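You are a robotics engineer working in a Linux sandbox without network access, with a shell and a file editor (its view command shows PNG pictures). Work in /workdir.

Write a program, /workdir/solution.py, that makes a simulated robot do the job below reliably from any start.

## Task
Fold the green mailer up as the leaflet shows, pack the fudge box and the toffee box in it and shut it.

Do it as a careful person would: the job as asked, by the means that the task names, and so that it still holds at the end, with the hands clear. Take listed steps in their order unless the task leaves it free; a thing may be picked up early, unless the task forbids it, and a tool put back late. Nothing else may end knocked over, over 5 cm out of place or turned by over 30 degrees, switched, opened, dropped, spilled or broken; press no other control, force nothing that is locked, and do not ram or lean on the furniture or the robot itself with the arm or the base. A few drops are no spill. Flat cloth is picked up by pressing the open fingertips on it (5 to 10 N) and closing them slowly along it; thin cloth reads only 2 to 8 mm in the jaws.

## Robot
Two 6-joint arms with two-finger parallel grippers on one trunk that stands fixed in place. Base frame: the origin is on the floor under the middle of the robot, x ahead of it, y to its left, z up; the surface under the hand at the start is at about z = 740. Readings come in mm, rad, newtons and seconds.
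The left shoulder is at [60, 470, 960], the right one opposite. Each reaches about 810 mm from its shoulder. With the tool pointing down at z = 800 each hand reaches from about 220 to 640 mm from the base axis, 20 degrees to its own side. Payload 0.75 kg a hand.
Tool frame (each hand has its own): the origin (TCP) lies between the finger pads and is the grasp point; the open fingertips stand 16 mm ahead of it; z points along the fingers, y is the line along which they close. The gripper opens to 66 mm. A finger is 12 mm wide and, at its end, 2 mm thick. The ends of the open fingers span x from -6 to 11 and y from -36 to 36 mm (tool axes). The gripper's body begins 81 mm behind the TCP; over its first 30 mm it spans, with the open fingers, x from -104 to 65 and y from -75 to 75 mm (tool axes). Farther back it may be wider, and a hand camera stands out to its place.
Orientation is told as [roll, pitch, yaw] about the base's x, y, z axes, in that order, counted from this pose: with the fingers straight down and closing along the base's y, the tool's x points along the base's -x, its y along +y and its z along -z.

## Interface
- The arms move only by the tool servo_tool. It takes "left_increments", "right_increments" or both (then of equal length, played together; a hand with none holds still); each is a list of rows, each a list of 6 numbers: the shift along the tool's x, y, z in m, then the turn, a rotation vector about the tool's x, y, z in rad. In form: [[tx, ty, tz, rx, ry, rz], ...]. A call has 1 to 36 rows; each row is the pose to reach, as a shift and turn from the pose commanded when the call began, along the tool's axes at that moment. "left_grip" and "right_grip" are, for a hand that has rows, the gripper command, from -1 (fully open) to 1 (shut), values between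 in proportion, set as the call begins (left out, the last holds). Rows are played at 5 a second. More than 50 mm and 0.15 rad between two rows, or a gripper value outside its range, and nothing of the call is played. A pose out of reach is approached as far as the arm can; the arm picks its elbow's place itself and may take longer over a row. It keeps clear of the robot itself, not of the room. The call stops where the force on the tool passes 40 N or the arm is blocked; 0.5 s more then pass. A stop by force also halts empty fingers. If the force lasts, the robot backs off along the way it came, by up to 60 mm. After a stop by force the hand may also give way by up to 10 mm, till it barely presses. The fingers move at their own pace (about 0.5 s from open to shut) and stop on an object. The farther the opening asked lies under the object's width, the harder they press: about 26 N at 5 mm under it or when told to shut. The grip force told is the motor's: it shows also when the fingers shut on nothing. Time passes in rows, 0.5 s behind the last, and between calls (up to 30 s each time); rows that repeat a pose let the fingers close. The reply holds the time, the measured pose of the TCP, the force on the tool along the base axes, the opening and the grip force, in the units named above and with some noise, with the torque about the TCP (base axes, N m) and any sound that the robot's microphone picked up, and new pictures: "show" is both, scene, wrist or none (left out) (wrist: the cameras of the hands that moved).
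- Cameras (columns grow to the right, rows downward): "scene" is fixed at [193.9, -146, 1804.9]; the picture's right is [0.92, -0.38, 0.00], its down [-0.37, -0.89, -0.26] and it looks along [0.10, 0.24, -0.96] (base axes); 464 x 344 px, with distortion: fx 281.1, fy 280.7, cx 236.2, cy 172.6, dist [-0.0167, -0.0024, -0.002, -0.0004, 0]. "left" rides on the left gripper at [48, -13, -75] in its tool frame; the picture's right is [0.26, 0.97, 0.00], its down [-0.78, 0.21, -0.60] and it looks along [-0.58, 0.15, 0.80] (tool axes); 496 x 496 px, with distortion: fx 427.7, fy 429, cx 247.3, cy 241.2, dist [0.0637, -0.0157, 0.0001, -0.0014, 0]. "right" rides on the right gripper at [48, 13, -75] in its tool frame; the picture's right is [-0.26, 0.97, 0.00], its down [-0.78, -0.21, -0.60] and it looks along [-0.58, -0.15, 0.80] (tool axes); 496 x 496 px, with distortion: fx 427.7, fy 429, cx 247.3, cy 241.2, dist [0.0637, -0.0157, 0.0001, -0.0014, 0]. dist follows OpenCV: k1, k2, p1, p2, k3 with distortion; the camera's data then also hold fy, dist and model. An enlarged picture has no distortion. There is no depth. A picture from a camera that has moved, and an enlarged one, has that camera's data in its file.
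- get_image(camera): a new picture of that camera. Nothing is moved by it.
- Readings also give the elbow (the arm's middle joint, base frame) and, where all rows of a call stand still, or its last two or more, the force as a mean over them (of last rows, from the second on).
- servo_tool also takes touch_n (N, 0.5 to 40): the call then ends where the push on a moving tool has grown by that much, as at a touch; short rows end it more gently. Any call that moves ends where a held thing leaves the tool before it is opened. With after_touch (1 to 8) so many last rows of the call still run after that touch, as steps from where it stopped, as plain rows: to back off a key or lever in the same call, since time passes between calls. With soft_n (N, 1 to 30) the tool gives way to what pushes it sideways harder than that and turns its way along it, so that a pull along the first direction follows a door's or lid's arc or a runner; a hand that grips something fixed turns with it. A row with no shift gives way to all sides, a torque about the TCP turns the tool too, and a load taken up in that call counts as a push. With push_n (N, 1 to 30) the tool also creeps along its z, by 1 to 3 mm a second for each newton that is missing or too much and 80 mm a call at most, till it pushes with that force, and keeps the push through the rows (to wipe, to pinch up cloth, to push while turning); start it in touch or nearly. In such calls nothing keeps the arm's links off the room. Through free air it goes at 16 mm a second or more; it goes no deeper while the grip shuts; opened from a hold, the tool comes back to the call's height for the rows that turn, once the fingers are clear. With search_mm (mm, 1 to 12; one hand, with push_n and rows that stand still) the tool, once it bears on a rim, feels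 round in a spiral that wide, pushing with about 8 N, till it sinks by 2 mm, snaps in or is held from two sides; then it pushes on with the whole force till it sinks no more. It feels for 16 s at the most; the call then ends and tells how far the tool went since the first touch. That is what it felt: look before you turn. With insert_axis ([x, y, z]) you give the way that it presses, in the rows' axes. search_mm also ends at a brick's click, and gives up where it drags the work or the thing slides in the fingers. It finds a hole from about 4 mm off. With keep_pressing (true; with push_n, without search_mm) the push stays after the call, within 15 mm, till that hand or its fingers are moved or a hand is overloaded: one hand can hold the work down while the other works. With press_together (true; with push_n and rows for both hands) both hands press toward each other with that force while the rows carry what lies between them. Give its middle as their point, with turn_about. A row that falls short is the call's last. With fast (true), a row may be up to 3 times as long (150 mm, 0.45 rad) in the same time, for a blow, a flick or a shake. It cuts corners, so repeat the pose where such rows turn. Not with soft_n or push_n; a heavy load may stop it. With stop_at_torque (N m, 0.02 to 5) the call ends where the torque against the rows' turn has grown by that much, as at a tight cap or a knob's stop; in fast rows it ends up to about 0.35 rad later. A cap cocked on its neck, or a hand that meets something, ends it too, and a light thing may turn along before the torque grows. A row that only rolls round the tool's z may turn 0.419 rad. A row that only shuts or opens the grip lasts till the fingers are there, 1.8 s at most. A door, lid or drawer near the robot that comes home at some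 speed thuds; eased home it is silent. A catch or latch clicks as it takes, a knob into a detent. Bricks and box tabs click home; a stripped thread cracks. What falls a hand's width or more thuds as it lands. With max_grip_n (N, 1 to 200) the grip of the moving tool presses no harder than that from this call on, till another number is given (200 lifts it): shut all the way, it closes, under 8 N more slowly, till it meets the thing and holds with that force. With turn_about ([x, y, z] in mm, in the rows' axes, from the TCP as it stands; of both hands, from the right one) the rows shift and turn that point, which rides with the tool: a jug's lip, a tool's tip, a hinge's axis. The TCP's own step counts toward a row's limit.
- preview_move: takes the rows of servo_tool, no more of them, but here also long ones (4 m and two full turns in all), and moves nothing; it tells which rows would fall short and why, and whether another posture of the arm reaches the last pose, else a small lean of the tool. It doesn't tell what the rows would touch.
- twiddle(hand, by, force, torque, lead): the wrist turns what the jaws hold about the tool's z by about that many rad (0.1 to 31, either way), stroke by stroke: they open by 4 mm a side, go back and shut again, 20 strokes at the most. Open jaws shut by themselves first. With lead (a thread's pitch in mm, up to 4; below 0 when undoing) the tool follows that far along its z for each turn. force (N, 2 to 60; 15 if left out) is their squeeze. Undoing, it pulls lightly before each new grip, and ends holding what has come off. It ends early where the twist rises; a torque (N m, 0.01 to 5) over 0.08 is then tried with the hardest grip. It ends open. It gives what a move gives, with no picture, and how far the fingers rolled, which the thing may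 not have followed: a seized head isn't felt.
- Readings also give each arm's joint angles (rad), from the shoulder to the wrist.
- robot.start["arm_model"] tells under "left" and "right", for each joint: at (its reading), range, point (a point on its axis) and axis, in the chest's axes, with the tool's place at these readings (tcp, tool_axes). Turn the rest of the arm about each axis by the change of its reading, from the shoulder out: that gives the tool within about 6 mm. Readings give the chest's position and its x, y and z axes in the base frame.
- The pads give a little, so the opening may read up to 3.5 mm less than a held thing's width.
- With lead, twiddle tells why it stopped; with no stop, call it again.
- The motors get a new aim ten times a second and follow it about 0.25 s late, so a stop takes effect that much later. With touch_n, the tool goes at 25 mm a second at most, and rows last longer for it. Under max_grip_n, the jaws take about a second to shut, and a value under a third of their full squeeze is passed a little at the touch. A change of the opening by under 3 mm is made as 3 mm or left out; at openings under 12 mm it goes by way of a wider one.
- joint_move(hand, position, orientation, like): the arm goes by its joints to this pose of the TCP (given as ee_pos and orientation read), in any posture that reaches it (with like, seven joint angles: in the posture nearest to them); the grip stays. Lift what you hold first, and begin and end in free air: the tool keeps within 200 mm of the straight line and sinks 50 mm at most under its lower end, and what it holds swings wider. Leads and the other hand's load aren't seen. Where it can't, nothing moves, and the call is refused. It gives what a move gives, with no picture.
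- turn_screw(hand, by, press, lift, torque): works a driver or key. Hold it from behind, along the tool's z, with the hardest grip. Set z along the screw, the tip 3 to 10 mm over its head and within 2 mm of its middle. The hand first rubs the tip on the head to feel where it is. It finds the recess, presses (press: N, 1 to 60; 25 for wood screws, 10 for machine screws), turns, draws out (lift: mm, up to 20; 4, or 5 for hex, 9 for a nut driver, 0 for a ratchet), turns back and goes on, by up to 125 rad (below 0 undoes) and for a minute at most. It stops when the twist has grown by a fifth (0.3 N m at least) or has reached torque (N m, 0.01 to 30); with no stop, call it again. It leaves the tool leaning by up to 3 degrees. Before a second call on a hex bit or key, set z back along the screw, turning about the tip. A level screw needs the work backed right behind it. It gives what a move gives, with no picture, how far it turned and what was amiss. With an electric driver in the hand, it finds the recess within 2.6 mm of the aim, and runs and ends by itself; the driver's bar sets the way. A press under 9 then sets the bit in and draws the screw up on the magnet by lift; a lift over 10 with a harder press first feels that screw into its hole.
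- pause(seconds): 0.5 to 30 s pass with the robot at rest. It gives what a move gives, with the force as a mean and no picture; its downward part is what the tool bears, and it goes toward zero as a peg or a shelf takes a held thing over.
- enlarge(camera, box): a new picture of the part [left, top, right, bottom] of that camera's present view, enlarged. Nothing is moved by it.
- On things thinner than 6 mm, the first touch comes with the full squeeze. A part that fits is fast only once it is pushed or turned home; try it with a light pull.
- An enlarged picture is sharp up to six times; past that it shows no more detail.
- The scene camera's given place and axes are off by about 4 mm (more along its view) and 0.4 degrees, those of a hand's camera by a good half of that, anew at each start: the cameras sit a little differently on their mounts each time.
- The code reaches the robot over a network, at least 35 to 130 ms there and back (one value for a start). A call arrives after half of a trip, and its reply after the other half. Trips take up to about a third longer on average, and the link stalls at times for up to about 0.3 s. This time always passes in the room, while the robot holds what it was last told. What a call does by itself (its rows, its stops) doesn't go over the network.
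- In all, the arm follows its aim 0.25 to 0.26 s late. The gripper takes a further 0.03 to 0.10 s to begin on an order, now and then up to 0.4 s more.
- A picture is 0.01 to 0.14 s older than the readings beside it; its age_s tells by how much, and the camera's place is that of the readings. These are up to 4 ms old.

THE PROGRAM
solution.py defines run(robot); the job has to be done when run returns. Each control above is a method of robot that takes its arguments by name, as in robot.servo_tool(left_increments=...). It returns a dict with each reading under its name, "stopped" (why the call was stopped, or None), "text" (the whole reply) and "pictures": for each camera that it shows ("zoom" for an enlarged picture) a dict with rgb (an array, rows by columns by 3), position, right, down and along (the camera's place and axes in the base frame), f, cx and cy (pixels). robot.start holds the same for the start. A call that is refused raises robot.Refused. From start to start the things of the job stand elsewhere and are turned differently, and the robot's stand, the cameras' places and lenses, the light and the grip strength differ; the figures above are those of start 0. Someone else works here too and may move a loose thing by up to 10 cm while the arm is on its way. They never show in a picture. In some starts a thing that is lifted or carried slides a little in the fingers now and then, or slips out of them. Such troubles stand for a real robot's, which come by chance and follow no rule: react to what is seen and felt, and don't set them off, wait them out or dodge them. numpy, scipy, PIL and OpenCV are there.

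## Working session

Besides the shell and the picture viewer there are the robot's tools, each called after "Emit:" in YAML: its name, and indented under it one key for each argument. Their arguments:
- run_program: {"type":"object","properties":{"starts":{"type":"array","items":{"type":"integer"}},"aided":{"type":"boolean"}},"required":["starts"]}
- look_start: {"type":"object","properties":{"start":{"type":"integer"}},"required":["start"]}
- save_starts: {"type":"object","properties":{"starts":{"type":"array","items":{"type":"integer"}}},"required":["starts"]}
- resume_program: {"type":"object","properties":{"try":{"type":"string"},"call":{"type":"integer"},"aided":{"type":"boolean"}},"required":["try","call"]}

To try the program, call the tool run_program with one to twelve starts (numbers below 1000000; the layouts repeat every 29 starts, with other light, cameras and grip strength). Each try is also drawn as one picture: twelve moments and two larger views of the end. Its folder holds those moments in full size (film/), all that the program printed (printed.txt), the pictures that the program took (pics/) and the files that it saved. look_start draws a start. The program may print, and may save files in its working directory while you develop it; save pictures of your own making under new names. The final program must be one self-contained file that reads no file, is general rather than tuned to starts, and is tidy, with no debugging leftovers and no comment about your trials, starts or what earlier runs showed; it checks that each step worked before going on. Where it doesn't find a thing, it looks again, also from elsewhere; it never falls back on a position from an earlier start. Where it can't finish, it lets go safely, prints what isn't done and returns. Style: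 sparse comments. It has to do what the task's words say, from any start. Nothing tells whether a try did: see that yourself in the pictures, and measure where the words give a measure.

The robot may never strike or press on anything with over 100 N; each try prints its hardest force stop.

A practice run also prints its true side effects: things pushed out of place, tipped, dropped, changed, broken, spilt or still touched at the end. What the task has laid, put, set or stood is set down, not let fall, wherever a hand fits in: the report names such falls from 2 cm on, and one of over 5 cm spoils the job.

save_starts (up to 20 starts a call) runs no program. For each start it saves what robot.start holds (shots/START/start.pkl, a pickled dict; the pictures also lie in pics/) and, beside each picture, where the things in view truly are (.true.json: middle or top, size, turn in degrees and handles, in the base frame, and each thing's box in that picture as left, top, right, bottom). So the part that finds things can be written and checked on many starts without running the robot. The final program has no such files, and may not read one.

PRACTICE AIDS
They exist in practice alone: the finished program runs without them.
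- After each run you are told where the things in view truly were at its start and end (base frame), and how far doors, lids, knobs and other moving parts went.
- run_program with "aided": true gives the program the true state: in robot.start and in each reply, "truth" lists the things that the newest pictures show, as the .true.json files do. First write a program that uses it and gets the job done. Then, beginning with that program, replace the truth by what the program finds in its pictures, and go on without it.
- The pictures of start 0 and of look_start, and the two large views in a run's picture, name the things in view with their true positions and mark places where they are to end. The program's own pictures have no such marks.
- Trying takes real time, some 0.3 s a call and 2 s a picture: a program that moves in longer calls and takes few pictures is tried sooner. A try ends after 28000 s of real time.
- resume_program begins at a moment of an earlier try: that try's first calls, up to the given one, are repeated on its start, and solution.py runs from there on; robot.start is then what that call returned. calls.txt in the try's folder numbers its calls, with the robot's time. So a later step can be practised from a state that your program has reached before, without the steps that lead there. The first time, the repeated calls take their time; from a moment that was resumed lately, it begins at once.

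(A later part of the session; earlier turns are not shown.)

```bash
cd /workdir; cat src/a_geom.py src/b_arm.py src/c_model.py
```

```text
"""Folds a roll-end mailer, packs two sweets boxes in it and shuts it.

Lengths are in mm and angles in degrees, except for joint angles (rad). The mailer's frame has its
origin under the middle of the base, u (x) toward the lid and v (y) to the left.
"""
import cv2
import numpy as np
from scipy.ndimage import map_coordinates
from scipy.optimize import least_squares
from scipy.spatial.transform import Rotation

TABLE = 740.0
DOWN = np.diag([-1.0, 1.0, -1.0])
inv = np.linalg.inv
norm = np.linalg.norm


def sin(a):
    return np.sin(np.radians(a))


def cos(a):
    return np.cos(np.radians(a))


def rot(vector):
    return cv2.Rodrigues(np.asarray(vector, float))[0]


def rotvec(R):
    return Rotation.from_matrix(R).as_rotvec()


def rx(a):
    return rot([np.radians(a), 0, 0])


def ry(a):
    return rot([0, np.radians(a), 0])


def rz(a):
    return rot([0, 0, np.radians(a)])


def pose(p, R=np.eye(3)):
    T = np.eye(4)
    T[:3, :3], T[:3, 3] = R, p
    return T


def apply(T, points):
    return np.asarray(points, float) @ T[:3, :3].T + T[:3, 3]


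def blend(A, B, s):
    return pose(A[:3, 3] * (1 - s) + B[:3, 3] * s, A[:3, :3] @ rot(rotvec(A[:3, :3].T @ B[:3, :3]) * s))


def wrap(a, period=360):
    return (a + period / 2) % period - period / 2


def yaw_of(T):
    return np.degrees(np.arctan2(T[1, 0], T[0, 0]))


def on_table(x, y, yaw):
    return pose([x, y, TABLE], rz(yaw))


UPPER_ARM, FOREARM, HAND, ELBOW_BEND = 305.9, 300.0, 199.7, 0.196
STIFFNESS = np.array([137.0, 270.0, 270.0, 100.0, 120.0, 50.0])
TIP = np.array([1.5, 0.0, 16.0])


def at(p, R, point=TIP):
    """The tool pose that puts a point of the tool at p."""
    return pose(np.asarray(p, float) - R @ point, R)


class Arm:
    """One arm's kinematics, with its calibration and the state of its joints' friction."""

    def __init__(self, name, reply):
        self.name = name
        self.side = 1 if name == "left" else -1
        self.shoulder = np.array([60.0, 470.0 * self.side, 960.0])
        self.offsets = np.zeros(6)
        self.mount = np.eye(4)
        self.trend = np.zeros(6)
        self.grip = -1.0
        self.read(reply)
        self.command = self.reading
        self.goal = self.pose

    def read(self, reply):
        by_joints = self.fk(np.delete(reply[self.name + "_joint angles"], 2))
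        told = Rotation.from_euler("xyz", reply[self.name + "_orientation"]).as_matrix() @ DOWN
        self.reading = pose(reply[self.name + "_ee_pos"], blend(by_joints, pose([0, 0, 0], told), 0.4)[:3, :3])
        self.joints = self.ik(self.reading)
        self.gap = reply[self.name + "_finger_gap"]
        self.force = np.array(reply[self.name + "_force"])

    @property
    def pose(self):
        return self.fk(self.joints + self.offsets)

    def links(self, q):
        waist = rot([0, 0, -self.side * q[0]])
        elbow = self.shoulder + waist @ rot([0, q[1] + ELBOW_BEND, 0]) @ [0, 0, UPPER_ARM]
        fore = waist @ rot([0, q[1] + q[2], 0])
        R = fore @ rot([0, 0, -self.side * q[3]]) @ rot([0, q[4], 0]) @ rot([0, 0, -self.side * q[5]])
        return elbow, elbow + fore[:, 2] * FOREARM, R

    def fk(self, q):
        _, wrist, R = self.links(q)
        return pose(wrist + R[:, 2] * HAND, R)

    def ik(self, T):
        w = T[:3, 3] - T[:3, 2] * HAND - self.shoulder
        waist = np.arctan2(w[1], w[0])
        bend = np.arccos(np.clip((w @ w - UPPER_ARM**2 - FOREARM**2) / (2 * UPPER_ARM * FOREARM), -1, 1))
        lean = np.arctan2(np.hypot(w[0], w[1]), w[2]) - np.arctan2(
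            FOREARM * np.sin(bend), UPPER_ARM + FOREARM * np.cos(bend))
        W = (rot([0, 0, waist]) @ rot([0, lean + bend, 0])).T @ T[:3, :3]
        s = -self.side
        return np.array([s * waist, lean - ELBOW_BEND, bend + ELBOW_BEND, s * np.arctan2(W[1, 2], W[0, 2]),
                         np.arccos(np.clip(W[2, 2], -1, 1)), s * np.arctan2(W[2, 1], -W[2, 0])])

    def lead(self, q):
        """How far the command has to lie ahead of each joint, against sag and friction."""
        elbow, wrist, R = self.links(q)
        outward = rot([0, 0, -self.side * q[0]])[:, 0]
        weighted = 0.9 * elbow + 1.5 * wrist + 0.9 * (wrist + R @ [-10, 0, 75]) - 3.3 * self.shoulder
        load = 9.81e-3 * weighted @ outward
        sag = np.array([0, -0.83 + 0.105 * load, -0.05, 0, 0.1, 0])
        play = np.array([0.16, 0.3 + 0.065 * load, 0.42, 0.2, 0.25, 0.2])
        return np.radians(play * self.trend - sag)

    def command_for(self, target):
        q = self.ik(target) - self.offsets
        change = wrap(np.degrees(q - self.expected))
        self.trend = np.where(np.abs(change) > 0.05, np.sign(change), self.trend)
        self.expected = np.where(np.abs(change) > 0.05, q, self.expected)
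        return self.fk(q + self.lead(q))

    def bearing(self, T, force):
        """The goal at which fingertips that are stopped at pose T exert this force."""
        q, tip = self.ik(T), apply(T, TIP)
        torques = np.array([(apply(self.fk(q + d), TIP) - tip) @ force for d in 1e-3 * np.eye(6)])
        return self.fk(q + torques / STIFFNESS)


class Motion:
    """Moves the hands along true poses in the base frame."""

    def __init__(self, robot):
        self.robot = robot
        self.reply = robot.start
        self.left, self.right = self.arms = Arm("left", robot.start), Arm("right", robot.start)

    def take(self, reply):
        self.reply = reply
        for arm in self.arms:
            arm.read(reply)
        return reply

    def move(self, paths, step=30, turn=7, rest=0, grip=None, **options):
        """paths: {arm: pose or list of poses}. Returns whether the move ran to its end."""
        paths = {arm: p if isinstance(p, list) else [p] for arm, p in paths.items()}
        if grip is not None:
            for arm in paths:
                arm.grip = grip

        def parts(starts, ends, mm, degrees):
            return int(np.ceil(max(max(norm(ends[a][:3, 3] - starts[a][:3, 3]) / mm,
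                                       np.degrees(norm(rotvec(starts[a][:3, :3].T @ ends[a][:3, :3]))) / degrees, 0.5)
                                   for a in paths) - 1e-6))

        for arm in paths:
            arm.expected = arm.joints
        goals, commands, rows = {a: a.goal for a in paths}, {a: a.command for a in paths}, []
        for i in range(max(map(len, paths.values()))):
            ends = {a: p[min(i, len(p) - 1)] for a, p in paths.items()}
            swing = max(np.abs(wrap(np.degrees(a.ik(ends[a]) - a.ik(goals[a])))).max() for a in paths)
            n = max(parts(goals, ends, step, turn), int(np.ceil(swing / 10)))
            for j in range(n):
                new = {a: a.command_for(blend(goals[a], ends[a], (j + 1) / n)) for a in paths}
                m = parts(commands, new, 49, 8.5)
                rows += [{a: blend(commands[a], new[a], (k + 1) / m) for a in paths} for k in range(m)]
                commands = new
            goals = ends
        rows += [commands] * rest
        for first in range(0, len(rows), 36):
            chunk, arguments = rows[first:first + 36], dict(options)
            for arm in paths:
                steps = [inv(arm.command) @ row[arm] for row in chunk]
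                arguments[arm.name + "_increments"] = [[*(T[:3, 3] / 1000), *rotvec(T[:3, :3])] for T in steps]
                arguments[arm.name + "_grip"] = arm.grip
            stopped = self.take(self.robot.servo_tool(**arguments))["stopped"]
            for arm in paths:
                arm.command, arm.goal = (arm.reading, arm.pose) if stopped else (chunk[-1][arm], goals[arm])
            if stopped:
                return False
        return True

    def settle(self, *arms, within=2.0, tries=2):
        """Brings hands that stand in free air onto their goals."""
        for _ in range(tries):
            off = {arm: arm.goal for arm in arms if norm(apply(arm.pose, TIP) - apply(arm.goal, TIP)) > within}
            if not off:
                break
            self.move(off, rest=1)


CARD = 2.6
FRONT_U, BACK_U, LID_U, TUCK_U = -66.5, 66.5, 135.6, 265.1
EAR_V, OUTER_V, TOP_V, INNER_V, WING_V = 105.0, 108.3, 177.4, 184.2, 96.8


def mirrored(half):
    return half + [(u, -v) for u, v in half[::-1] if v]


def make_panels():
    """name: (parent, a point of the crease, its axis, outline), all in the flat blank."""
    panels = {
        "base": (None, None, None, mirrored([(BACK_U, OUTER_V), (FRONT_U, OUTER_V)])),
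        "front": ("base", (FRONT_U, 0), (0, 1), mirrored(
            [(FRONT_U, 105.3), (-135.3, 105.3), (-135.3, 11), (-127.5, 7.8), (-124.3, 0)])),
        "back": ("base", (BACK_U, 0), (0, -1), mirrored([(LID_U, 105.3), (BACK_U, 105.3)])),
        "lid": ("back", (LID_U, 0), (0, -1), mirrored([(TUCK_U, 97.5), (LID_U, 97.5)])),
        "tuck": ("lid", (TUCK_U, 0), (0, -1), mirrored(
            [(327.3, 72), (325.8, 79.7), (321.4, 86.1), (315, 90.5), (307.3, 92), (TUCK_U, 92)])),
    }
    ear = [(133, EAR_V), (130.6, 142), (117.2, 166.9), (73.2, 166.9), (69.6, 163.4), (69.6, EAR_V)]
    for s, side in ((1, "left"), (-1, "right")):
        for name, parent, v, outline in (
                ("front ear", "front", EAR_V, [(-u, v) for u, v in ear]),
                ("back ear", "back", EAR_V, ear),
                ("outer", "base", OUTER_V, [(67.8, OUTER_V), (67.8, TOP_V), (-67.8, TOP_V), (-67.8, OUTER_V)]),
                ("top", side + " outer", TOP_V, [(63.7, TOP_V), (63.4, INNER_V), (-63.4, INNER_V), (-63.7, TOP_V)]),
                ("inner", side + " top", INNER_V, [
                    (63.4, INNER_V), (60.7, 250.5), (47, 250.5), (45, 253.3), (25, 253.3), (23, 250.5), (-23, 250.5),
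                    (-25, 253.3), (-45, 253.3), (-47, 250.5), (-60.7, 250.5), (-63.4, INNER_V)]),
                ("wing", "lid", WING_V, [
                    (257.9, WING_V), (236.9, 156.4), (192.5, 156.4), (177.8, 147), (163.6, 136.4), (153, 126.7),
                    (144.5, 116.6), (139.4, 106.7), (137.4, WING_V)])):
            panels[f"{side} {name}"] = (parent, (0, s * v), (s, 0), [(u, s * w) for u, w in outline])
    return panels


PANELS = make_panels()


def unfold(angles):
    """Where each panel is carried by the given crease angles, in the mailer's frame."""
    frames = {}
    for name, (parent, point, axis, _) in PANELS.items():
        if parent is None:
            frames[name] = np.eye(4)
        else:
            R, p = rot(np.radians(angles.get(name, 0.0)) * np.array([*axis, 0])), np.array([*point, CARD / 2])
            frames[name] = frames[parent] @ pose(p - R @ p, R)
    return frames
```

```bash
cd /workdir; cat exp/dbg.py exp/h.py exp/f.py exp/x17.py; cat mk.sh dry.sh dry2.sh lg.sh
```

```text
import pickle, time
def f1(a): return np.round(np.asarray(a,float),1).tolist()
class Tap:
    def __init__(s,r): s._r=r; s.n=0; s.start=r.start; s.Refused=r.Refused; s.out=open('log.txt','w')
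    def __getattr__(s,k):
        f=getattr(s._r,k)
        def g(**a):
            r=f(**a); s.n+=1
            x=[l for l in r['text'].split('\n') if not l.startswith(('t:','left_','right_','chest','left joints','right joints','stops so far'))]
            if x and k not in('get_image','enlarge'): log(f'>>',' / '.join(x)[:230])
            return r
        return g
def log(*a): print(f'#{TAP.n}',*a,file=TAP.out,flush=True)
def tap(r):
    global TAP; TAP=Tap(r); return TAP
def say(arm,tag='',M=np.eye(4),pt=TIP):
    I=inv(M); p=apply(I@arm.pose,pt)
    log(tag,arm.name[0],'tip',f1(p),'err',f1(p-apply(I@arm.goal,pt)),'F',np.round(arm.force).astype(int).tolist(),'gap',arm.gap)
def things(r):
    t=r['truth']; t=t['things'] if isinstance(t,dict) else t
    return {x['name'].replace('green mailer','').strip():x for x in t}
def true_pose(T):
    m=T.get('')
    if not m: return None
    return on_table(*m['centre'][:2],m['yaw']+90)
def truth(tag='',r=None):
    T=things(r or TAP.get_image(camera='scene'))
    def a(n): return '%d'%round(T[n]['now']) if n in T else '-'
    m=T.get('')
    log(tag,(m['centre'],m['yaw']+90,m.get('tilt')) if m else '', 'F',a('front wall'),'B',a('back wall'),'lid',a('lid'),'tk',a('tuck flap'),*[f"|{d[0].upper()} fe {a(d+' front ear')} be {a(d+' back ear')} w {a(d+' outer wall')},{a(d+' wall top')},{a(d+' inner wall')} wg {a(d+' lid wing')}" for d in ('left','right')])
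    return T
def mark(b,tag=''):
    st={k:v for k,v in b.__dict__.items() if k not in('robot','reply','left','right','arms')}
    with open('states.pkl','ab') as f: pickle.dump(dict(n=TAP.n,st=st,arms=[a.__dict__ for a in b.arms]),f)
    log('MARK',tag,'t',b.reply['t'])
def resume(b):
    s=pickle.loads(STATE); b.__dict__.update(s['st']); TAP.n=s['n']
    for a,d in zip(b.arms,s['arms']): a.__dict__.update(d)
    if DRY: DRY.cur=[a.command for a in b.arms]; DRY.M=b.M
DRY=None
def expect(M=None,follow=None,**ang):
    if DRY is None: return
    if M is not None: DRY.M=M
    DRY.follow=follow
    DRY.ang.update({k.replace('_',' '):v for k,v in ang.items()})
def note(*a):
    if DRY is not None: print('--',*a,len(DRY.poses))
def tr(tag,cams=('scene',)):
    T={}
    for c in cams: T.update(things(TAP.get_image(camera=c)))
    return truth(tag,{'truth':list(T.values())})
def zoom(b,cam,P,half=25):
    if DRY: return
    p=TAP.get_image(camera=cam)['pictures'][cam]; C=pose(p['position'],np.stack([p['right'],p['down'],p['along']],1))
    if cam!='scene':
        a=getattr(b,cam); C=a.pose@inv(a.reading)@C@a.mount
    q=apply(inv(C)@b.M,P); x,y=p['cx']+p['f']*q[0]/q[2],p['cy']+p['f']*q[1]/q[2]; h=max(20,half*p['f']/q[2]); H,W=p['rgb'].shape[:2]
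    log('zoom',f1([x,y,h])); x,y=np.clip(x,h,W-h),np.clip(y,h,H-h)
    TAP.enlarge(camera=cam,box=[int(x-h),int(y-h),int(x+h),int(y+h)])
MIRROR=np.diag([1.,-1,1,1])
def hand(yaw,tilt=0,toward=90): return rz(toward)@ry(tilt)@rz(yaw-toward)@DOWN
def own(b,arm,T): return b.M@(T if arm.side>0 else MIRROR@T@MIRROR)
def go(b,paths,**k): return b.move({a:[own(b,a,T) for T in (p if isinstance(p,list) else [p])] for a,p in paths.items()},**k)
def on(panel,u,v,z,R,**ang): return unfold({k.replace('_',' '):x for k,x in ang.items()})[panel]@at([u,v,z],R)
def hold(b,arm,u,v,R,n=14,z=CARD):
    go(b,{arm:[at([u,v,z+20],R),at([u,v,z+6],R)]},grip=1); go(b,{arm:at([u,v,z-1.5],R)},step=4,rest=1); say(arm,'landed',b.M); b.move({arm:arm.bearing(arm.pose,[0,0,0 if DRY else -n])},rest=1); say(arm,'holds',b.M)
def unhold(b,arm,up=25):
    b.move({arm:[arm.pose,pose([0,0,up])@arm.pose]},step=10)

def push(b,arm,T,F):
    F=np.array(F,float)*[1,arm.side,1]
    return own(b,arm,T) if DRY else arm.bearing(own(b,arm,T),b.M[:3,:3]@F)
REF={'front wall':(-66.5,0),'back wall':(66.5,0),'lid':(135.6,0),'tuck flap':(265.1,0)}
for s,n in ((1,'left'),(-1,'right')): REF.update({n+' outer wall':(0,108.3*s),n+' wall top':(0,177.4*s),n+' inner wall':(0,184.2*s),n+' front ear':(-101.3*1,105*s),n+' back ear':(101.3,105*s)})

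def refind(b,tag='',cams=('scene',)):
    T=tr(tag,cams)
    if DRY: return T
    A={k:T[k]['now'] for k in T if 'now' in T[k]}
    P=[];Q=[]
    for n,x in T.items():
        if n in REF and 'pivot' in x and (n.endswith('outer wall') or n in('front wall','back wall') or abs(x['pivot'][2]-741)<1.5 and 'inner' not in n and 'top' not in n and 'ear' not in n): P.append(REF[n]); Q.append(x['pivot'][:2])
    if len(P)<2: return T
    P,Q=np.array(P),np.array(Q); a,c=P-P.mean(0),Q-Q.mean(0)
    y=np.degrees(np.arctan2((a[:,0]*c[:,1]-a[:,1]*c[:,0]).sum(),(a*c).sum())); t=Q.mean(0)-rz(y)[:2,:2]@P.mean(0)
    b.M=on_table(*t,y); log('   M',f1(t),f1(y))
    return T
PAD=TIP+[0,33,0]
def lift(b,arm,C,r,upto,force=8,stiff=2,R=hand(0,8),point=PAD,start=0,out=(20,5)):
    def Q(a,dr=0,dz=0): return C@at([0,(r+dr)*cos(a),max(0,(r+dr)*sin(a)-start)+dz-.5],R,point)
    def A(a):
        f=force*(1-a/200); g=stiff*min(1,a/12); return push(b,arm,Q(a),C[:3,:3]@[0,-f*cos(a)-g*sin(a),-f*sin(a)+g*cos(a)])
    go(b,{arm:[Q(0,12,20),Q(0,9,7)]},grip=-1)
    go(b,{arm:[Q(0,6),Q(0,-.5)]},step=3)
    if not start: b.move({arm:A(0)},step=4)
    b.move({arm:[A(a) for a in (3,7,12,18,24,31,38,46,54,62,70,80,90) if a<=upto and r*sin(a)>start]},step=6); say(arm,'arc',b.M,point); tr('arc',('scene',arm.name))
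    go(b,{arm:[pose(C[:3,:3]@[0,12,0])@Q(upto),Q(upto*.5,out[0],out[1])]},step=15)
def keyed(x,xs,keys): return [np.interp(x,xs,k) for k in zip(*keys)]
HA,HB,HC=hand(-166,28,68),hand(-147,22,116),hand(-185,14,123)
def ear(b,arm,wall,wa,upto=150,wait=12):
    name=f'left {wall} ear'; s=1 if wall=='back' else -1
    keys=[(-85,50,60),(-80,51,62),(-88,52,86),(-75,44,104),(-80,30,125),(-82,24,160),(-73,25,160),(-60,28,165)] if s>0 else [(-165,12,90)]*8
    def P(th,r=50 if s>0 else 44,n=5 if s>0 else 9,up=0):
        return at(apply(unfold({wall:wa,name:th})[name],[s*(66.5+(35 if s>0 else 40)),EAR_V+r,-n])+[0,0,up],hand(*keyed(th,[0,30,55,72,84,96,120,147],keys)))
    swing(b,{arm:P(-25,110,up=70)},grip=1); go(b,{arm:[P(-25,70,up=15),P(-25)]})
    expect(**{f'{arm.name} {wall} ear':upto})
    go(b,{arm:[P(th) for th in np.linspace(-10,upto,12)]},step=12); say(arm,'ear',b.M); tr('over',('scene',arm.name))
    if wait: TAP.pause(seconds=wait); tr('held',('scene',arm.name))
    expect(**{f'{arm.name} {wall} ear':88})
    go(b,{arm:[P(th) for th in np.linspace(upto-15,65,5)]+[P(55,65,12,10),P(45,120,20,70)]},step=20); refind(b,'free',('scene',arm.name))

def swing(b,paths,**k):
    out={}
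    for a,p in paths.items():
        q=a.ik(a.goal); out[a]=[]
        for T in (p if isinstance(p,list) else [p]):
            e=a.ik(own(b,a,T)); n=int(np.ceil(max(np.abs(e-q)/[.07,.07,.07,.13,.13,.13])+1e-6))
            out[a]+=[a.fk(q+(e-q)*(i+1)/n) for i in range(n)]; q=e
    return b.move(out,step=45,turn=8,**k)
def brief(tag,*names,cams=('scene',)):
    T={}
    for c in cams: T.update(things(TAP.get_image(camera=c)))
    m=T.get('',{})
    log(tag,m.get('centre'),m.get('yaw'),m.get('tilt'),*[f"{n}={T.get(n,{}).get('now')}" for n in names])
SIDE=at([-60,240,130],hand(-100,25,90))
class Flap:
    def __init__(s,creases,edge,outward,flip=0,tilts=(8,22),shut=False):
        s.creases,s.edge,s.out,s.flip,s.tilts,s.shut=creases,np.array([*edge,0.]),np.array([*outward,0.]),flip,tilts,shut
        s.toward=np.degrees(np.arctan2(outward[1],outward[0])); s.point=TIP+([0,0,0] if shut else [0,33*cos(flip),0])
    def frame(s,a): return unfold({c:a/len(s.creases) for c in s.creases})[s.creases[-1]]
    def pose(s,a,below=0,off=0,up=0):
        F=s.frame(a); radial=F[:3,:3]@s.out; t=np.interp(a,[50,110],s.tilts)
        p=apply(F,s.edge)+radial*off-below*(radial if a>90 else np.array([0,0,1]))
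        p[2]=max(p[2],(4 if s.shut else 2)*sin(t)-.8)+up
        return at(p,hand(s.toward-90+s.flip,t,s.toward),s.point)
    def force(s,a,radial,normal): R=s.frame(a)[:3,:3]; return R[:,2]*normal-R@s.out*radial
def raise_(b,arm,fl,upto,radial=8,stiff=3,below=0,a0=0,wait=0,seen=()):
    def A(a): return push(b,arm,fl.pose(a,below),fl.force(a,np.interp(a,[0,110,150],[radial,min(radial,4),0]),stiff*min(1,(a-a0)/12)*(1+max(0,a-60)/90)))
    go(b,{arm:[fl.pose(a0,below,12,20),fl.pose(a0,below,9,7)]},grip=1 if fl.shut else -1)
    go(b,{arm:[fl.pose(a0,below,6),fl.pose(a0,below,-.5)]},step=3)
    if not below: b.move({arm:A(0)},step=4)
    aa=[a for a in (3,7,12,18,24,31,38,46,54,62,70,*range(80,170,10)) if a0+below<a<upto-3]+[upto]
    for part in np.array_split(aa,max(1,len(aa)//4) if seen else 1):
        expect(**{c.replace('left',arm.name):part[-1]/len(fl.creases) for c in fl.creases})
        b.move({arm:[A(a) for a in part]},step=7); say(arm,f'arc{part[-1]}',b.M,fl.point); brief('',*seen,cams=('scene',arm.name))
    if wait: TAP.pause(seconds=wait)
    rest=max(0,(.64 if wait else .55)*(upto-10*len(fl.creases)))
    expect(**{c.replace('left',arm.name):rest/len(fl.creases) for c in fl.creases})
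    back=[fl.pose(a,below) for a in np.arange(upto-12,max(rest-12,80),-15)]; a=min(upto,max(rest-15,0) if back else upto)
    go(b,{arm:back+[pose(fl.out*12)@fl.pose(a,below),pose(fl.out*10)@fl.pose(min(a,rest),0,15,15)]},step=15)
def back_ear(b,arm,wa,upto=146):
    name='left back ear'; keys=[(-103,58,73),(-114,54,76),(-102,51,83),(-55,24,132),(-62,25,160)]
    def P(th,r=53,n=5,up=0):
        return at(apply(unfold({'back':wa,name:th})[name],[66.5+25,EAR_V+r,-n])+[0,0,up],hand(*keyed(th,[0,35,65,100,147],keys)))
    swing(b,{arm:P(-22,120,up=70)},grip=1); go(b,{arm:[P(-22,85,up=15),P(-22)]})
    for th0,th1 in ((-10,65),(75,upto)):
        expect(**{f'{arm.name} back ear':th1}); go(b,{arm:[P(th) for th in np.linspace(th0,th1,7)]},step=12); brief('ear','back wall',f'{arm.name} back ear',f'{arm.name} lid wing',cams=('scene',arm.name))
    TAP.pause(seconds=10)
    expect(**{f'{arm.name} back ear':88})
    go(b,{arm:[P(th) for th in np.linspace(upto-15,95,4)]+[at([0,135,45],hand(-70,28,120)),at([-10,180,120],hand(-70,20,120))]},step=20); refind(b,'free',('scene',arm.name))
def front_ear(b,arm,wa,upto=148):
    def G(th,up=0): return on('left front ear',-(66.5+43),EAR_V+45,1.3,np.array([[0,0,1],[-1,0,0],[0,-1,0.]])@ry(-6),front=wa,left_front_ear=th)@pose([0,0,-up])
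    swing(b,{arm:G(0,70)},grip=0); go(b,{arm:G(0)}); go(b,{arm:G(0)},grip=1,rest=3); say(arm,'',b.M)
    expect(**{f'{arm.name} front ear':upto}); go(b,{arm:[G(th) for th in np.linspace(10,upto,12)]},step=12)
    TAP.pause(seconds=10)
    expect(**{f'{arm.name} front ear':88}); go(b,{arm:[G(x) for x in (130,110,90)]}); go(b,{arm:G(90)},grip=.4,rest=2); go(b,{arm:G(90,70)}); refind(b,'free',('scene',arm.name))


def grip_raise(b,arm,u=-35,s0=40,upto=84,seen=()):
    def G(a,s,r=46): return on('left inner',u,INNER_V+r,1.3,rx(-90)@DOWN,left_outer=a,left_top=s*.8,left_inner=s*.2)
    n=arm.name; cams=('scene',n)
    def see(tag): say(arm,tag,b.M); brief('',*seen,cams=cams)
    swing(b,{arm:G(0,s0,115)},grip=-.3); go(b,{arm:G(0,s0)},step=15); go(b,{arm:G(0,s0)},grip=1,rest=3); see('gripped')
    for a0,a1 in ((0,upto/2),(upto/2,upto)):
        expect(**{f'{n} outer':a1}); go(b,{arm:[G(a,s0-a/4.5) for a in np.linspace(a0,a1,6)[1:]]},step=12); see(f'a{a1}')
    expect(**{f'{n} outer':40}); go(b,{arm:[G(a,s0-16) for a in np.linspace(upto,42,5)[1:]]},step=15); go(b,{arm:G(42,s0-16)},grip=0,rest=2); go(b,{arm:G(42,s0-16,110)})

def straddle(b,arm,u=-28,lean=12,g=66,a0=38,seen=()):
    def H(t): return hand(0,t,90)@ry(-lean)
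    def S(t,z=55,g=g,out=0): return at([u,109.8+out,z],H(t),TIP+[0,g/2,0])
    def U(a,out=0): return at(apply(unfold({'left outer':a})['left outer'],[u,OUTER_V+54,-.2])+[0,out,0],H(55),TIP+[0,g/2,0])
    n=arm.name; cams=('scene',n)
    def see(tag): say(arm,tag,b.M); brief('',*seen,'back wall','front wall',f'{n} front ear',f'{n} back ear',cams=cams)
    swing(b,{arm:[pose([0,95,60])@U(a0),U(a0,100)]},grip=1-g/33); expect(**{f'{n} top':60}); go(b,{arm:[U(a0-2,35)]},step=10); see('mid'); go(b,{arm:U(a0)},step=10); see('near')
    expect(**{f'{n} outer':88}); go(b,{arm:[U(x) for x in np.linspace(a0+8,88,6)]},step=10); see(f'up')
    for t,o in ((32,2),(14,3),(0,2)):
        expect(**{f'{n} top':70,f'{n} inner':30-t}); go(b,{arm:S(t,55,g,o)},step=10,turn=4); see(f't{t}')
    G=[g,57,47,37,27,17,9]; Z=[55,46,35,27,21,17,15]
    for k in range(6):
        go(b,{arm:S(0,Z[k+1],G[k+1])},grip=1-G[k]/33,step=5); see(f'g{G[k]}')
        if b.reply['stopped']: return
    go(b,{arm:S(0,15,9)},grip=1,rest=4); see('pinch')
HE=hand(90,6,140)
def restore(b,arm,wa):
    def G(w,up=0): return at(apply(unfold({'back':w,'left back ear':88})['left back ear'],[66.5+44,EAR_V+40,1.3])+[0,0,up],hand(-180,16+w-wa,180))
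    swing(b,{arm:G(wa)@pose([0,0,-60])},grip=0); go(b,{arm:G(wa)}); go(b,{arm:G(wa)},grip=1,rest=3)
    go(b,{arm:[G(w) for w in np.linspace(wa,98,5)]},step=8); say(arm,'restore',b.M); tr('down',('scene',arm.name))
    go(b,{arm:G(88)}); go(b,{arm:G(88)},grip=.4,rest=2); go(b,{arm:G(88)@pose([0,0,-60])}); refind(b,'free',('scene',arm.name))
def run(robot):
    b=Motion(tap(robot)); L,R=b.arms; resume(b); expect(back=83,front=84,left_back_ear=86,left_front_ear=87,right_back_ear=89,right_front_ear=89,right_top=70,right_inner=110,right_outer=90)
    n='right'; seen=[f'{n} outer wall',f'{n} wall top',f'{n} inner wall']
    def see(tag): say(R,tag,b.M); brief('',*seen,'back wall','front wall',cams=(n,))
    unhold(b,L,120); swing(b,{L:[at([0,140,150],hand(90,10,90)),at([10,140,150],hand(-90,40,90))]},grip=-1); go(b,{L:at([15,0,85],hand(-90,48,90))})
    zoom(b,'left',[35,-101,5],30); see('pinch')
    go(b,{R:inv(MIRROR@inv(b.M)@R.goal@MIRROR)*0+MIRROR@inv(b.M)@R.goal@MIRROR},grip=1,rest=4,max_grip_n=200); zoom(b,'left',[35,-101,5],30); see('hard')
    b.move({R:R.goal},grip=-.3,rest=2); TAP.pause(seconds=3); zoom(b,'left',[35,-101,5],30); see('open')
#!/bin/bash
# mk.sh "exp1 exp2" [run call]
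cd /workdir; cat src/*.py exp/dbg.py > solution.py
for e in $1; do cat exp/$e.py >> solution.py; done
if [ -n "$2" ]; then python3 - $2 $3 >> solution.py <<'P'
import sys,pickle,glob
f=open(glob.glob(f'runs/{sys.argv[1]}*/states.pkl')[0],'rb'); n=int(sys.argv[2]); best=None
try:
    while 1:
        s=pickle.load(f)
        if s['n']==n: best=s
except EOFError: pass
assert best
print('STATE=',repr(pickle.dumps(best)))
P
fi
python3 -c "exec(open('solution.py').read())"
#!/bin/bash
# dry.sh "python code after dry(run)"
cd /tmp; python3 -c "
exec(open('/workdir/solution.py').read()); exec(open('/workdir/exp/chk.py').read())
dry(run); $1"
#!/bin/bash
/workdir/dry.sh "$2" | sed -E "s/ [lr].finger~(table|base|$1):-?[0-9]+//g" | grep ' '
#!/bin/bash
cat $(ls -d /workdir/runs/* | tail -1)/log.txt | cut -c1-${1:-200}
```

```bash
cd /workdir; cat exp/chk.py exp/opt.py; cat dev/mont.py; cat exp/cal0.py exp/flat0.py
```

```text
BOXES=[(on_table(381,320,-11),np.array([60,26,22])),(on_table(325,-384,-127),np.array([52.5,24,20]))]
def _box(x,y,z,d=9):
    g=[np.linspace(a,b,max(2,int(abs(b-a)/d)+2)) for a,b in (x,y,z)]
    P=np.stack(np.meshgrid(*g,indexing='ij'),-1); m=np.zeros(P.shape[:3],bool)
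    m[[0,-1]]=m[:,[0,-1]]=m[:,:,[0,-1]]=True
    return P[m]
_BODY={'rail':_box((-22,22),(-76,76),(-110,-78)),'big':_box((-115,-60),(-26,26),(-145,-90)),'body':_box((-60,36),(-35,35),(-200,-110),14)}
def hand_points(side,gap):
    F=[]
    for z in np.r_[16:-20:-2.5,-20:-79:-5]:
        t=min(1,(16-z)/68)
        for s in (1,-1):
            for x in np.linspace(-4-24*t,7+21*t,3+int(5*t)):
                for y in (0,.5,1): F.append([x,s*(gap/2+y*(2+25*t)),z])
    return dict(_BODY,finger=np.array(F),cam=_box((36,60),(-13*side-18,-13*side+18),(-87,-63),6))
def _sdf(o):
    m=np.zeros((900,900),np.uint8); cv2.fillPoly(m,[np.round((np.array(o)+[400,450])[:,::-1]*16).astype(np.int32)],1,shift=4)
    return cv2.distanceTransform(1-m,cv2.DIST_L2,5)
_SD={n:_sdf(p[3]) for n,p in PANELS.items()}
def clear(arm,T,gap,M,ang,other=None):
    out={}; Fr=unfold(ang)
    for part,P in hand_points(arm.side,gap).items():
        W=apply(T,P); out[part,'table']=W[:,2].min()-TABLE
        out[part,'plate']=np.hypot(np.maximum(W[:,0]-182,0),np.maximum(W[:,2]-832,0)).min()
        for k,(B,h) in enumerate(BOXES): out[part,'box%d'%k]=norm(np.maximum(np.abs(apply(inv(B),W))-h,0),axis=1).min()
        for n in PANELS:
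            Q=apply(inv(M@Fr[n]),W); i=np.clip(np.round(Q[:,:2]+[400,450]).astype(int),0,899)
            out[part,n]=np.hypot(_SD[n][i[:,0],i[:,1]],np.maximum(np.abs(Q[:,2]-CARD/2)-CARD/2,0)).min()
        if other is not None: out[part,'hand']=other.query(W)[0].min()
    return out
class Dry:
    class Refused(Exception): pass
    def __init__(s,start):
        s.start=dict(start); s.arms=[Arm(h,start) for h in ('left','right')]; s.t=0; s.M=on_table(290,0,0); s.ang={}; s.gap=[66,66]; s.n=0; s.near=12; s.follow=None
        s.cur=[a.reading for a in s.arms]; s.poses=[]
    def reply(s):
        r=dict(stopped=None,text='',t=round(s.t,1),pictures={},truth=[])
        for a,T,g in zip(s.arms,s.cur,s.gap):
            r[a.name+'_ee_pos']=T[:3,3]; r[a.name+'_orientation']=Rotation.from_matrix(T[:3,:3]@DOWN.T).as_euler('xyz')
            r[a.name+'_joint angles']=np.insert(a.ik(T),2,0); r[a.name+'_finger_gap']=g; r[a.name+'_force']=[0,0,0]
        return r
    def get_image(s,**k): s.n+=1; return s.reply()
    pause=enlarge=get_image
    def servo_tool(s,**k):
        from scipy.spatial import cKDTree
        s.n+=1; base=list(s.cur); N=len(k.get('left_increments') or k['right_increments']); s.t+=N/5+.5; worst={}; notes=set()
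        for j in range(N):
            old=list(s.cur)
            for i,a in enumerate(s.arms):
                if a.name+'_increments' in k:
                    r=np.array(k[a.name+'_increments'][j]); s.cur[i]=base[i]@pose(r[:3]*1000,rot(r[3:])); s.gap[i]=33*(1-k[a.name+'_grip'])
            ang=dict(s.ang)
            if s.follow: ang.update(s.follow(s.cur))
            s.poses.append((list(s.cur),list(s.gap),s.M,ang))
            for i,a in enumerate(s.arms):
                if a.name+'_increments' not in k and not s.follow: continue
                q=a.ik(s.cur[i]); o=s.arms[1-i]
                if norm(a.fk(q)[:3,3]-s.cur[i][:3,3])>.5 or q[2]<.3: notes.add(f'{a.name[0]} REACH')
                for jj,(lo,hi) in enumerate([(-3,3),(-1.8,1.2),(0,3.05),(-3,3),(.15,2.17),(-3,3)]):
                    if not lo<q[jj]<hi: notes.add(f'{a.name[0]} LIMIT q{jj}')
                if np.abs(q-a.ik(old[i])).max()>.45: notes.add(f'{a.name[0]} JUMP')
                e,w,_=o.links(o.ik(s.cur[1-i]))
                tree=cKDTree(apply(s.cur[1-i],np.vstack(list(hand_points(o.side,s.gap[1-i]).values()))))
                for key,d in clear(a,s.cur[i],s.gap[i],s.M,ang,tree).items():
                    key=(a.name[0],)+key; worst[key]=min(worst.get(key,99),d)
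        x=[f'{h}.{p}~{n.replace("left ","L").replace("right ","R")}:{d:.0f}' for (h,p,n),d in worst.items() if d<(s.near if p!='finger' or n in('hand','plate') else 3)]
        if x or notes: print(s.n,*sorted(notes),*x)
        return s.reply()
def dry(fn,start=11):
    Arm.lead=lambda self,q:np.zeros(6)
    global DRY
    DRY=Dry(pickle.load(open(f'/workdir/shots/{start}/start.pkl','rb'))); fn(DRY); print('time',DRY.t,'calls',DRY.n)
def draw(idx,views=((-60,25),(0,0),(90,0),(0,90)),sc=.62):
    rows=[]
    for k in idx:
        cur,gap,M,ang=DRY.poses[k]; Fr=unfold(ang); ims=[]
        for az,el in views:
            im=np.full((300,380,3),255,np.uint8); V=ry(-el)@rz(-az)
            def px(P): Q=(P-M[:3,3]-[0,0,90])@V.T; return np.c_[190-Q[:,1]*sc,170-Q[:,2]*sc].astype(np.int32)
            cv2.polylines(im,[px(np.array([[182,-500,740],[182,-500,832],[182,500,832],[182,500,740.]]))],True,(0,0,0))
            for i,a in enumerate(DRY.arms):
                for part,P in hand_points(a.side,gap[i]).items():
                    for x,y in px(apply(cur[i],P)): cv2.circle(im,(int(x),int(y)),0,[(200,90,0),(0,60,220)][i])
            for n,p in PANELS.items(): cv2.polylines(im,[px(apply(M@Fr[n],np.c_[p[3],np.ones(len(p[3]))]))],True,(0,120,0))
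            cv2.putText(im,f'{k}',(2,12),0,.4,(0,0,0)); ims.append(im)
        rows.append(np.hstack(ims))
    cv2.imwrite('/workdir/pics/z.png',np.vstack(rows))
import glob,pickle
for f in sorted(glob.glob('/workdir/src/[abc]_*.py'))+['/workdir/exp/dbg.py','/workdir/exp/h.py','/workdir/exp/chk.py']: exec(open(f).read())
from scipy.spatial import cKDTree
import functools
hand_points=functools.lru_cache(None)(hand_points)
_st=pickle.load(open('/workdir/shots/11/start.pkl','rb')); L,R=Arm('left',_st),Arm('right',_st)
LIM=np.array([(-3,3),(-1.85,1.25),(0.3,3.05),(-3.1,3.1),(.3,2.2),(-3.1,3.1)])
def world(arm,M,T): return M@(T if arm.side>0 else MIRROR@T@MIRROR)
def A(**k): return {n.replace('_',' '):v for n,v in k.items()}
def score(arm,M,T,ang,gap=0,touch=(),other=None,soft=()):
    W=world(arm,M,T); q=arm.ik(W); d=clear(arm,W,gap,M,ang,other)
    d={k:v+(10 if k[1] in soft else 0) for k,v in d.items() if not(k[0]=='finger' and k[1] in touch)}
    m=np.minimum(q-LIM[:,0],LIM[:,1]-q)*100; d['joint',f'q{m.argmin()}']=m.min()
    k=min(d,key=d.get); return d[k],k,q
def tree(arm,M,T,gap=0): return cKDTree(apply(world(arm,M,T),np.vstack(list(hand_points(arm.side,gap).values()))))
def show(arm,M,T,ang,tag='',**k):
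    s,key,q=score(arm,M,T,ang,**k); print(tag,round(s),key,np.round(np.degrees(q)).astype(int).tolist())
def search(f,lo,hi,n=150,keep=3,seed=0,polish=60):
    rng=np.random.default_rng(seed); lo,hi=np.array(lo,float),np.array(hi,float)
    X=rng.uniform(lo,hi,(n,len(lo))); S=np.array([f(x)[0] for x in X]); out=[]
    for i in np.argsort(-S)[:keep]:
        x,s=X[i],S[i]
        for j in range(polish):
            y=np.clip(x+rng.normal(size=len(x))*(hi-lo)*.08*(1-j/polish*.8),lo,hi); t=f(y)[0]
            if t>s: x,s=y,t
        print(np.round(x).astype(int).tolist(),round(s,1),f(x)[1]); out.append(x)
    return out
def worst(it): return min(it,key=lambda r:r[0])[:2]
def pen(T,ang,name,gap=0,sign=1):
    Q=apply(inv(unfold(ang)[name])@T,hand_points(1,gap)['finger']); i=np.clip(np.round(Q[:,:2]+[400,450]).astype(int),0,899)
    m=(_SD[name][i[:,0],i[:,1]]==0); return (Q[m,2] if sign>0 else CARD-Q[m,2]).max() if m.any() else -9
import sys,glob,cv2,numpy as np
# mont.py run pattern cols scale [crop x0,y0,x1,y1] [sel a:b:c]
run,pat,cols,sc=sys.argv[1],sys.argv[2],int(sys.argv[3]),float(sys.argv[4])
d=sorted(glob.glob(f'/workdir/runs/{run}*'))[-1]
fs=sorted(f for p in pat.split(',') for f in glob.glob(f'{d}/pics/*{p}.png'))
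if len(sys.argv)>6:
    a=sys.argv[6]
    fs=fs[slice(*[int(x) if x else None for x in a.split(':')])] if ':' in a else [fs[int(x)] for x in a.split(',')]
ims=[]
for f in fs:
    im=cv2.imread(f)
    if len(sys.argv)>5 and sys.argv[5]!='-':
        x0,y0,x1,y1=map(int,sys.argv[5].split(',')); im=im[y0:y1,x0:x1]
    im=np.clip(255*(im/255)**.75,0,255).astype(np.uint8)
    im=cv2.resize(im,None,fx=sc,fy=sc,interpolation=cv2.INTER_CUBIC if sc>1 else cv2.INTER_AREA)
    if ims and im.shape!=ims[0].shape: im=cv2.resize(im,ims[0].shape[1::-1],interpolation=cv2.INTER_AREA)
    cv2.putText(im,f.split('/')[-1][:-4],(3,14),0,.5,(0,255,255),1); ims.append(im)
while len(ims)%cols: ims.append(ims[0]*0)
cv2.imwrite('/workdir/pics/z.png',np.vstack([np.hstack(ims[i:i+cols]) for i in range(0,len(ims),cols)]))
exec_flat=1
def calibrate0(b,M):
    V=[]
    for p,R in (([0,150,110],DOWN),([90,200,90],rz(50)@DOWN),([20,170,100],rx(-40)@DOWN),([120,140,120],rz(-60)@rx(-10)@DOWN),([-20,190,100],rz(15)@rx(-35)@ry(20)@DOWN),([160,130,130],ry(-15)@DOWN)):
        T=pose(p,R); S=np.diag([1,-1,1,1.])
        b.move({b.left:M@T,b.right:M@S@T@S},step=40,turn=8,rest=1,show='wrist')
        for i,a in enumerate(b.arms):
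            pic=b.reply['pictures'][a.name]; V.append((i,a.joints,inv(a.reading)@camT(pic),edge_rays(pic,250)))
    sig=np.r_[10,10,3,[1,1,1,2,2,4,2,2,2,.3,.3,.3]*2]
    def res(z,sc):
        I=inv(M@pose([z[0],z[1],0],rz(z[2]))); out=[z/sig*sc*.7]
        for i,q,X,e in V:
            y=z[3+12*i:15+12*i]
            out.append(flat_res(I@b.arms[i].fk(q+np.radians(y[:6]))@X@pose(y[6:9],rot(np.radians(y[9:]))),e,sc))
        return np.concatenate(out)
    z=np.zeros(27)
    for sc in (15,6,2,1): o=least_squares(res,z,args=(sc,),max_nfev=25,x_scale=sig); z=o.x
    log('cal',f1(z[:3]),f1(z[3:15]),f1(z[15:]),round(np.median(np.abs(o.fun)),2))
    for i,a in enumerate(b.arms):
        y=z[3+12*i:15+12*i]; a.offsets=np.radians(y[:6]); a.mount=pose(y[6:9],rot(np.radians(y[9:]))); a.goal=a.pose
    return M@pose([z[0],z[1],0],rz(z[2]))
HALF=[(327.3,0),(327.3,72),(325.8,79.7),(321.4,86.1),(315,90.5),(307.3,92),(265.1,92),(265.1,97.5),(257.9,97.5),(236.9,156.4),(192.5,156.4),(177.8,147),(163.6,136.4),(153,126.7),(144.5,116.6),(139.4,106.7),(137.4,97.5),(135,97.5),(135,105.3),(133,105.3),(130.6,142),(117.2,166.9),(73.2,166.9),(69.6,163.4),(69.6,105.3),(67.3,105.3),(67.8,112),(67.8,177.6),(63.7,177.6),(60.7,250.5),(-60.7,250.5),(-63.7,177.6),(-67.8,177.6),(-67.8,112),(-67.3,105.3),(-69.6,105.3),(-69.6,163.4),(-73.2,166.9),(-117.2,166.9),(-130.6,142),(-133,105.3),(-135.3,105.3),(-135.3,11),(-127.5,7.8),(-124.3,0)]
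def blank_sdf(k=2):
    m=np.zeros((700*k,700*k),np.uint8)
    def fill(P,c): cv2.fillPoly(m,[np.round(((np.array(P)+[250,350])[:,::-1]*k)*16).astype(np.int32)],c,shift=4)
    fill(HALF+[(u,-v) for u,v in HALF[::-1]],1)
    for a in (1,-1):
        for b in (1,-1): fill([(21.4*a,99.4*b),(48.4*a,99.4*b),(48.4*a,103.6*b),(21.4*a,103.6*b)],0)
    d=cv2.distanceTransform(1-m,cv2.DIST_L2,0)-cv2.distanceTransform(m,cv2.DIST_L2,0)
    return (d-0.5*np.sign(d)+0.5)/k
def rays(p,uv):
    uv=np.asarray(uv,float).reshape(-1,2)
    K=np.array([[p['f'],0,p['cx']],[0,p.get('fy',p['f']),p['cy']],[0,0,1]])
    xy=cv2.undistortPoints(uv[:,None],K,np.asarray(p.get('dist',np.zeros(5)),float))[:,0]
    return np.c_[xy,np.ones(len(xy))]
def camT(p):
    U,_,V=np.linalg.svd(np.stack([p['right'],p['down'],p['along']],1)); return pose(p['position'],U@V)
from scipy.ndimage import map_coordinates
from scipy.optimize import least_squares
SDF=blank_sdf()
def edge_rays(p,most=500):
    im=cv2.GaussianBlur(p['rgb'],(0,0),0.8).astype(float); s=im.sum(2)+20
    g=(im[...,1]-im[...,0])/s; G=(g>0.04).astype(np.uint8)
    wood=((im[...,0]-im[...,2])/s>0.05)&(g<0)
    e=(G>0)&(cv2.erode(G,np.ones((3,3)))==0)&(cv2.dilate(wood.astype(np.uint8),np.ones((5,5)))>0)
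    y,x=np.nonzero(e); k=max(1,len(x)//most)
    return rays(p,np.c_[x,y][::k])
def flat_res(C,r,sc):
    d=r@C[:3,:3].T; P=C[:3,3]+d*((2.2-C[2,3])/d[:,2])[:,None]
    f=map_coordinates(SDF,[(P[:,0]+250)*2,(P[:,1]+350)*2],order=1,mode='nearest')+0.3
    return np.sign(f)*np.sqrt(np.log1p((f/sc)**2))*sc
```

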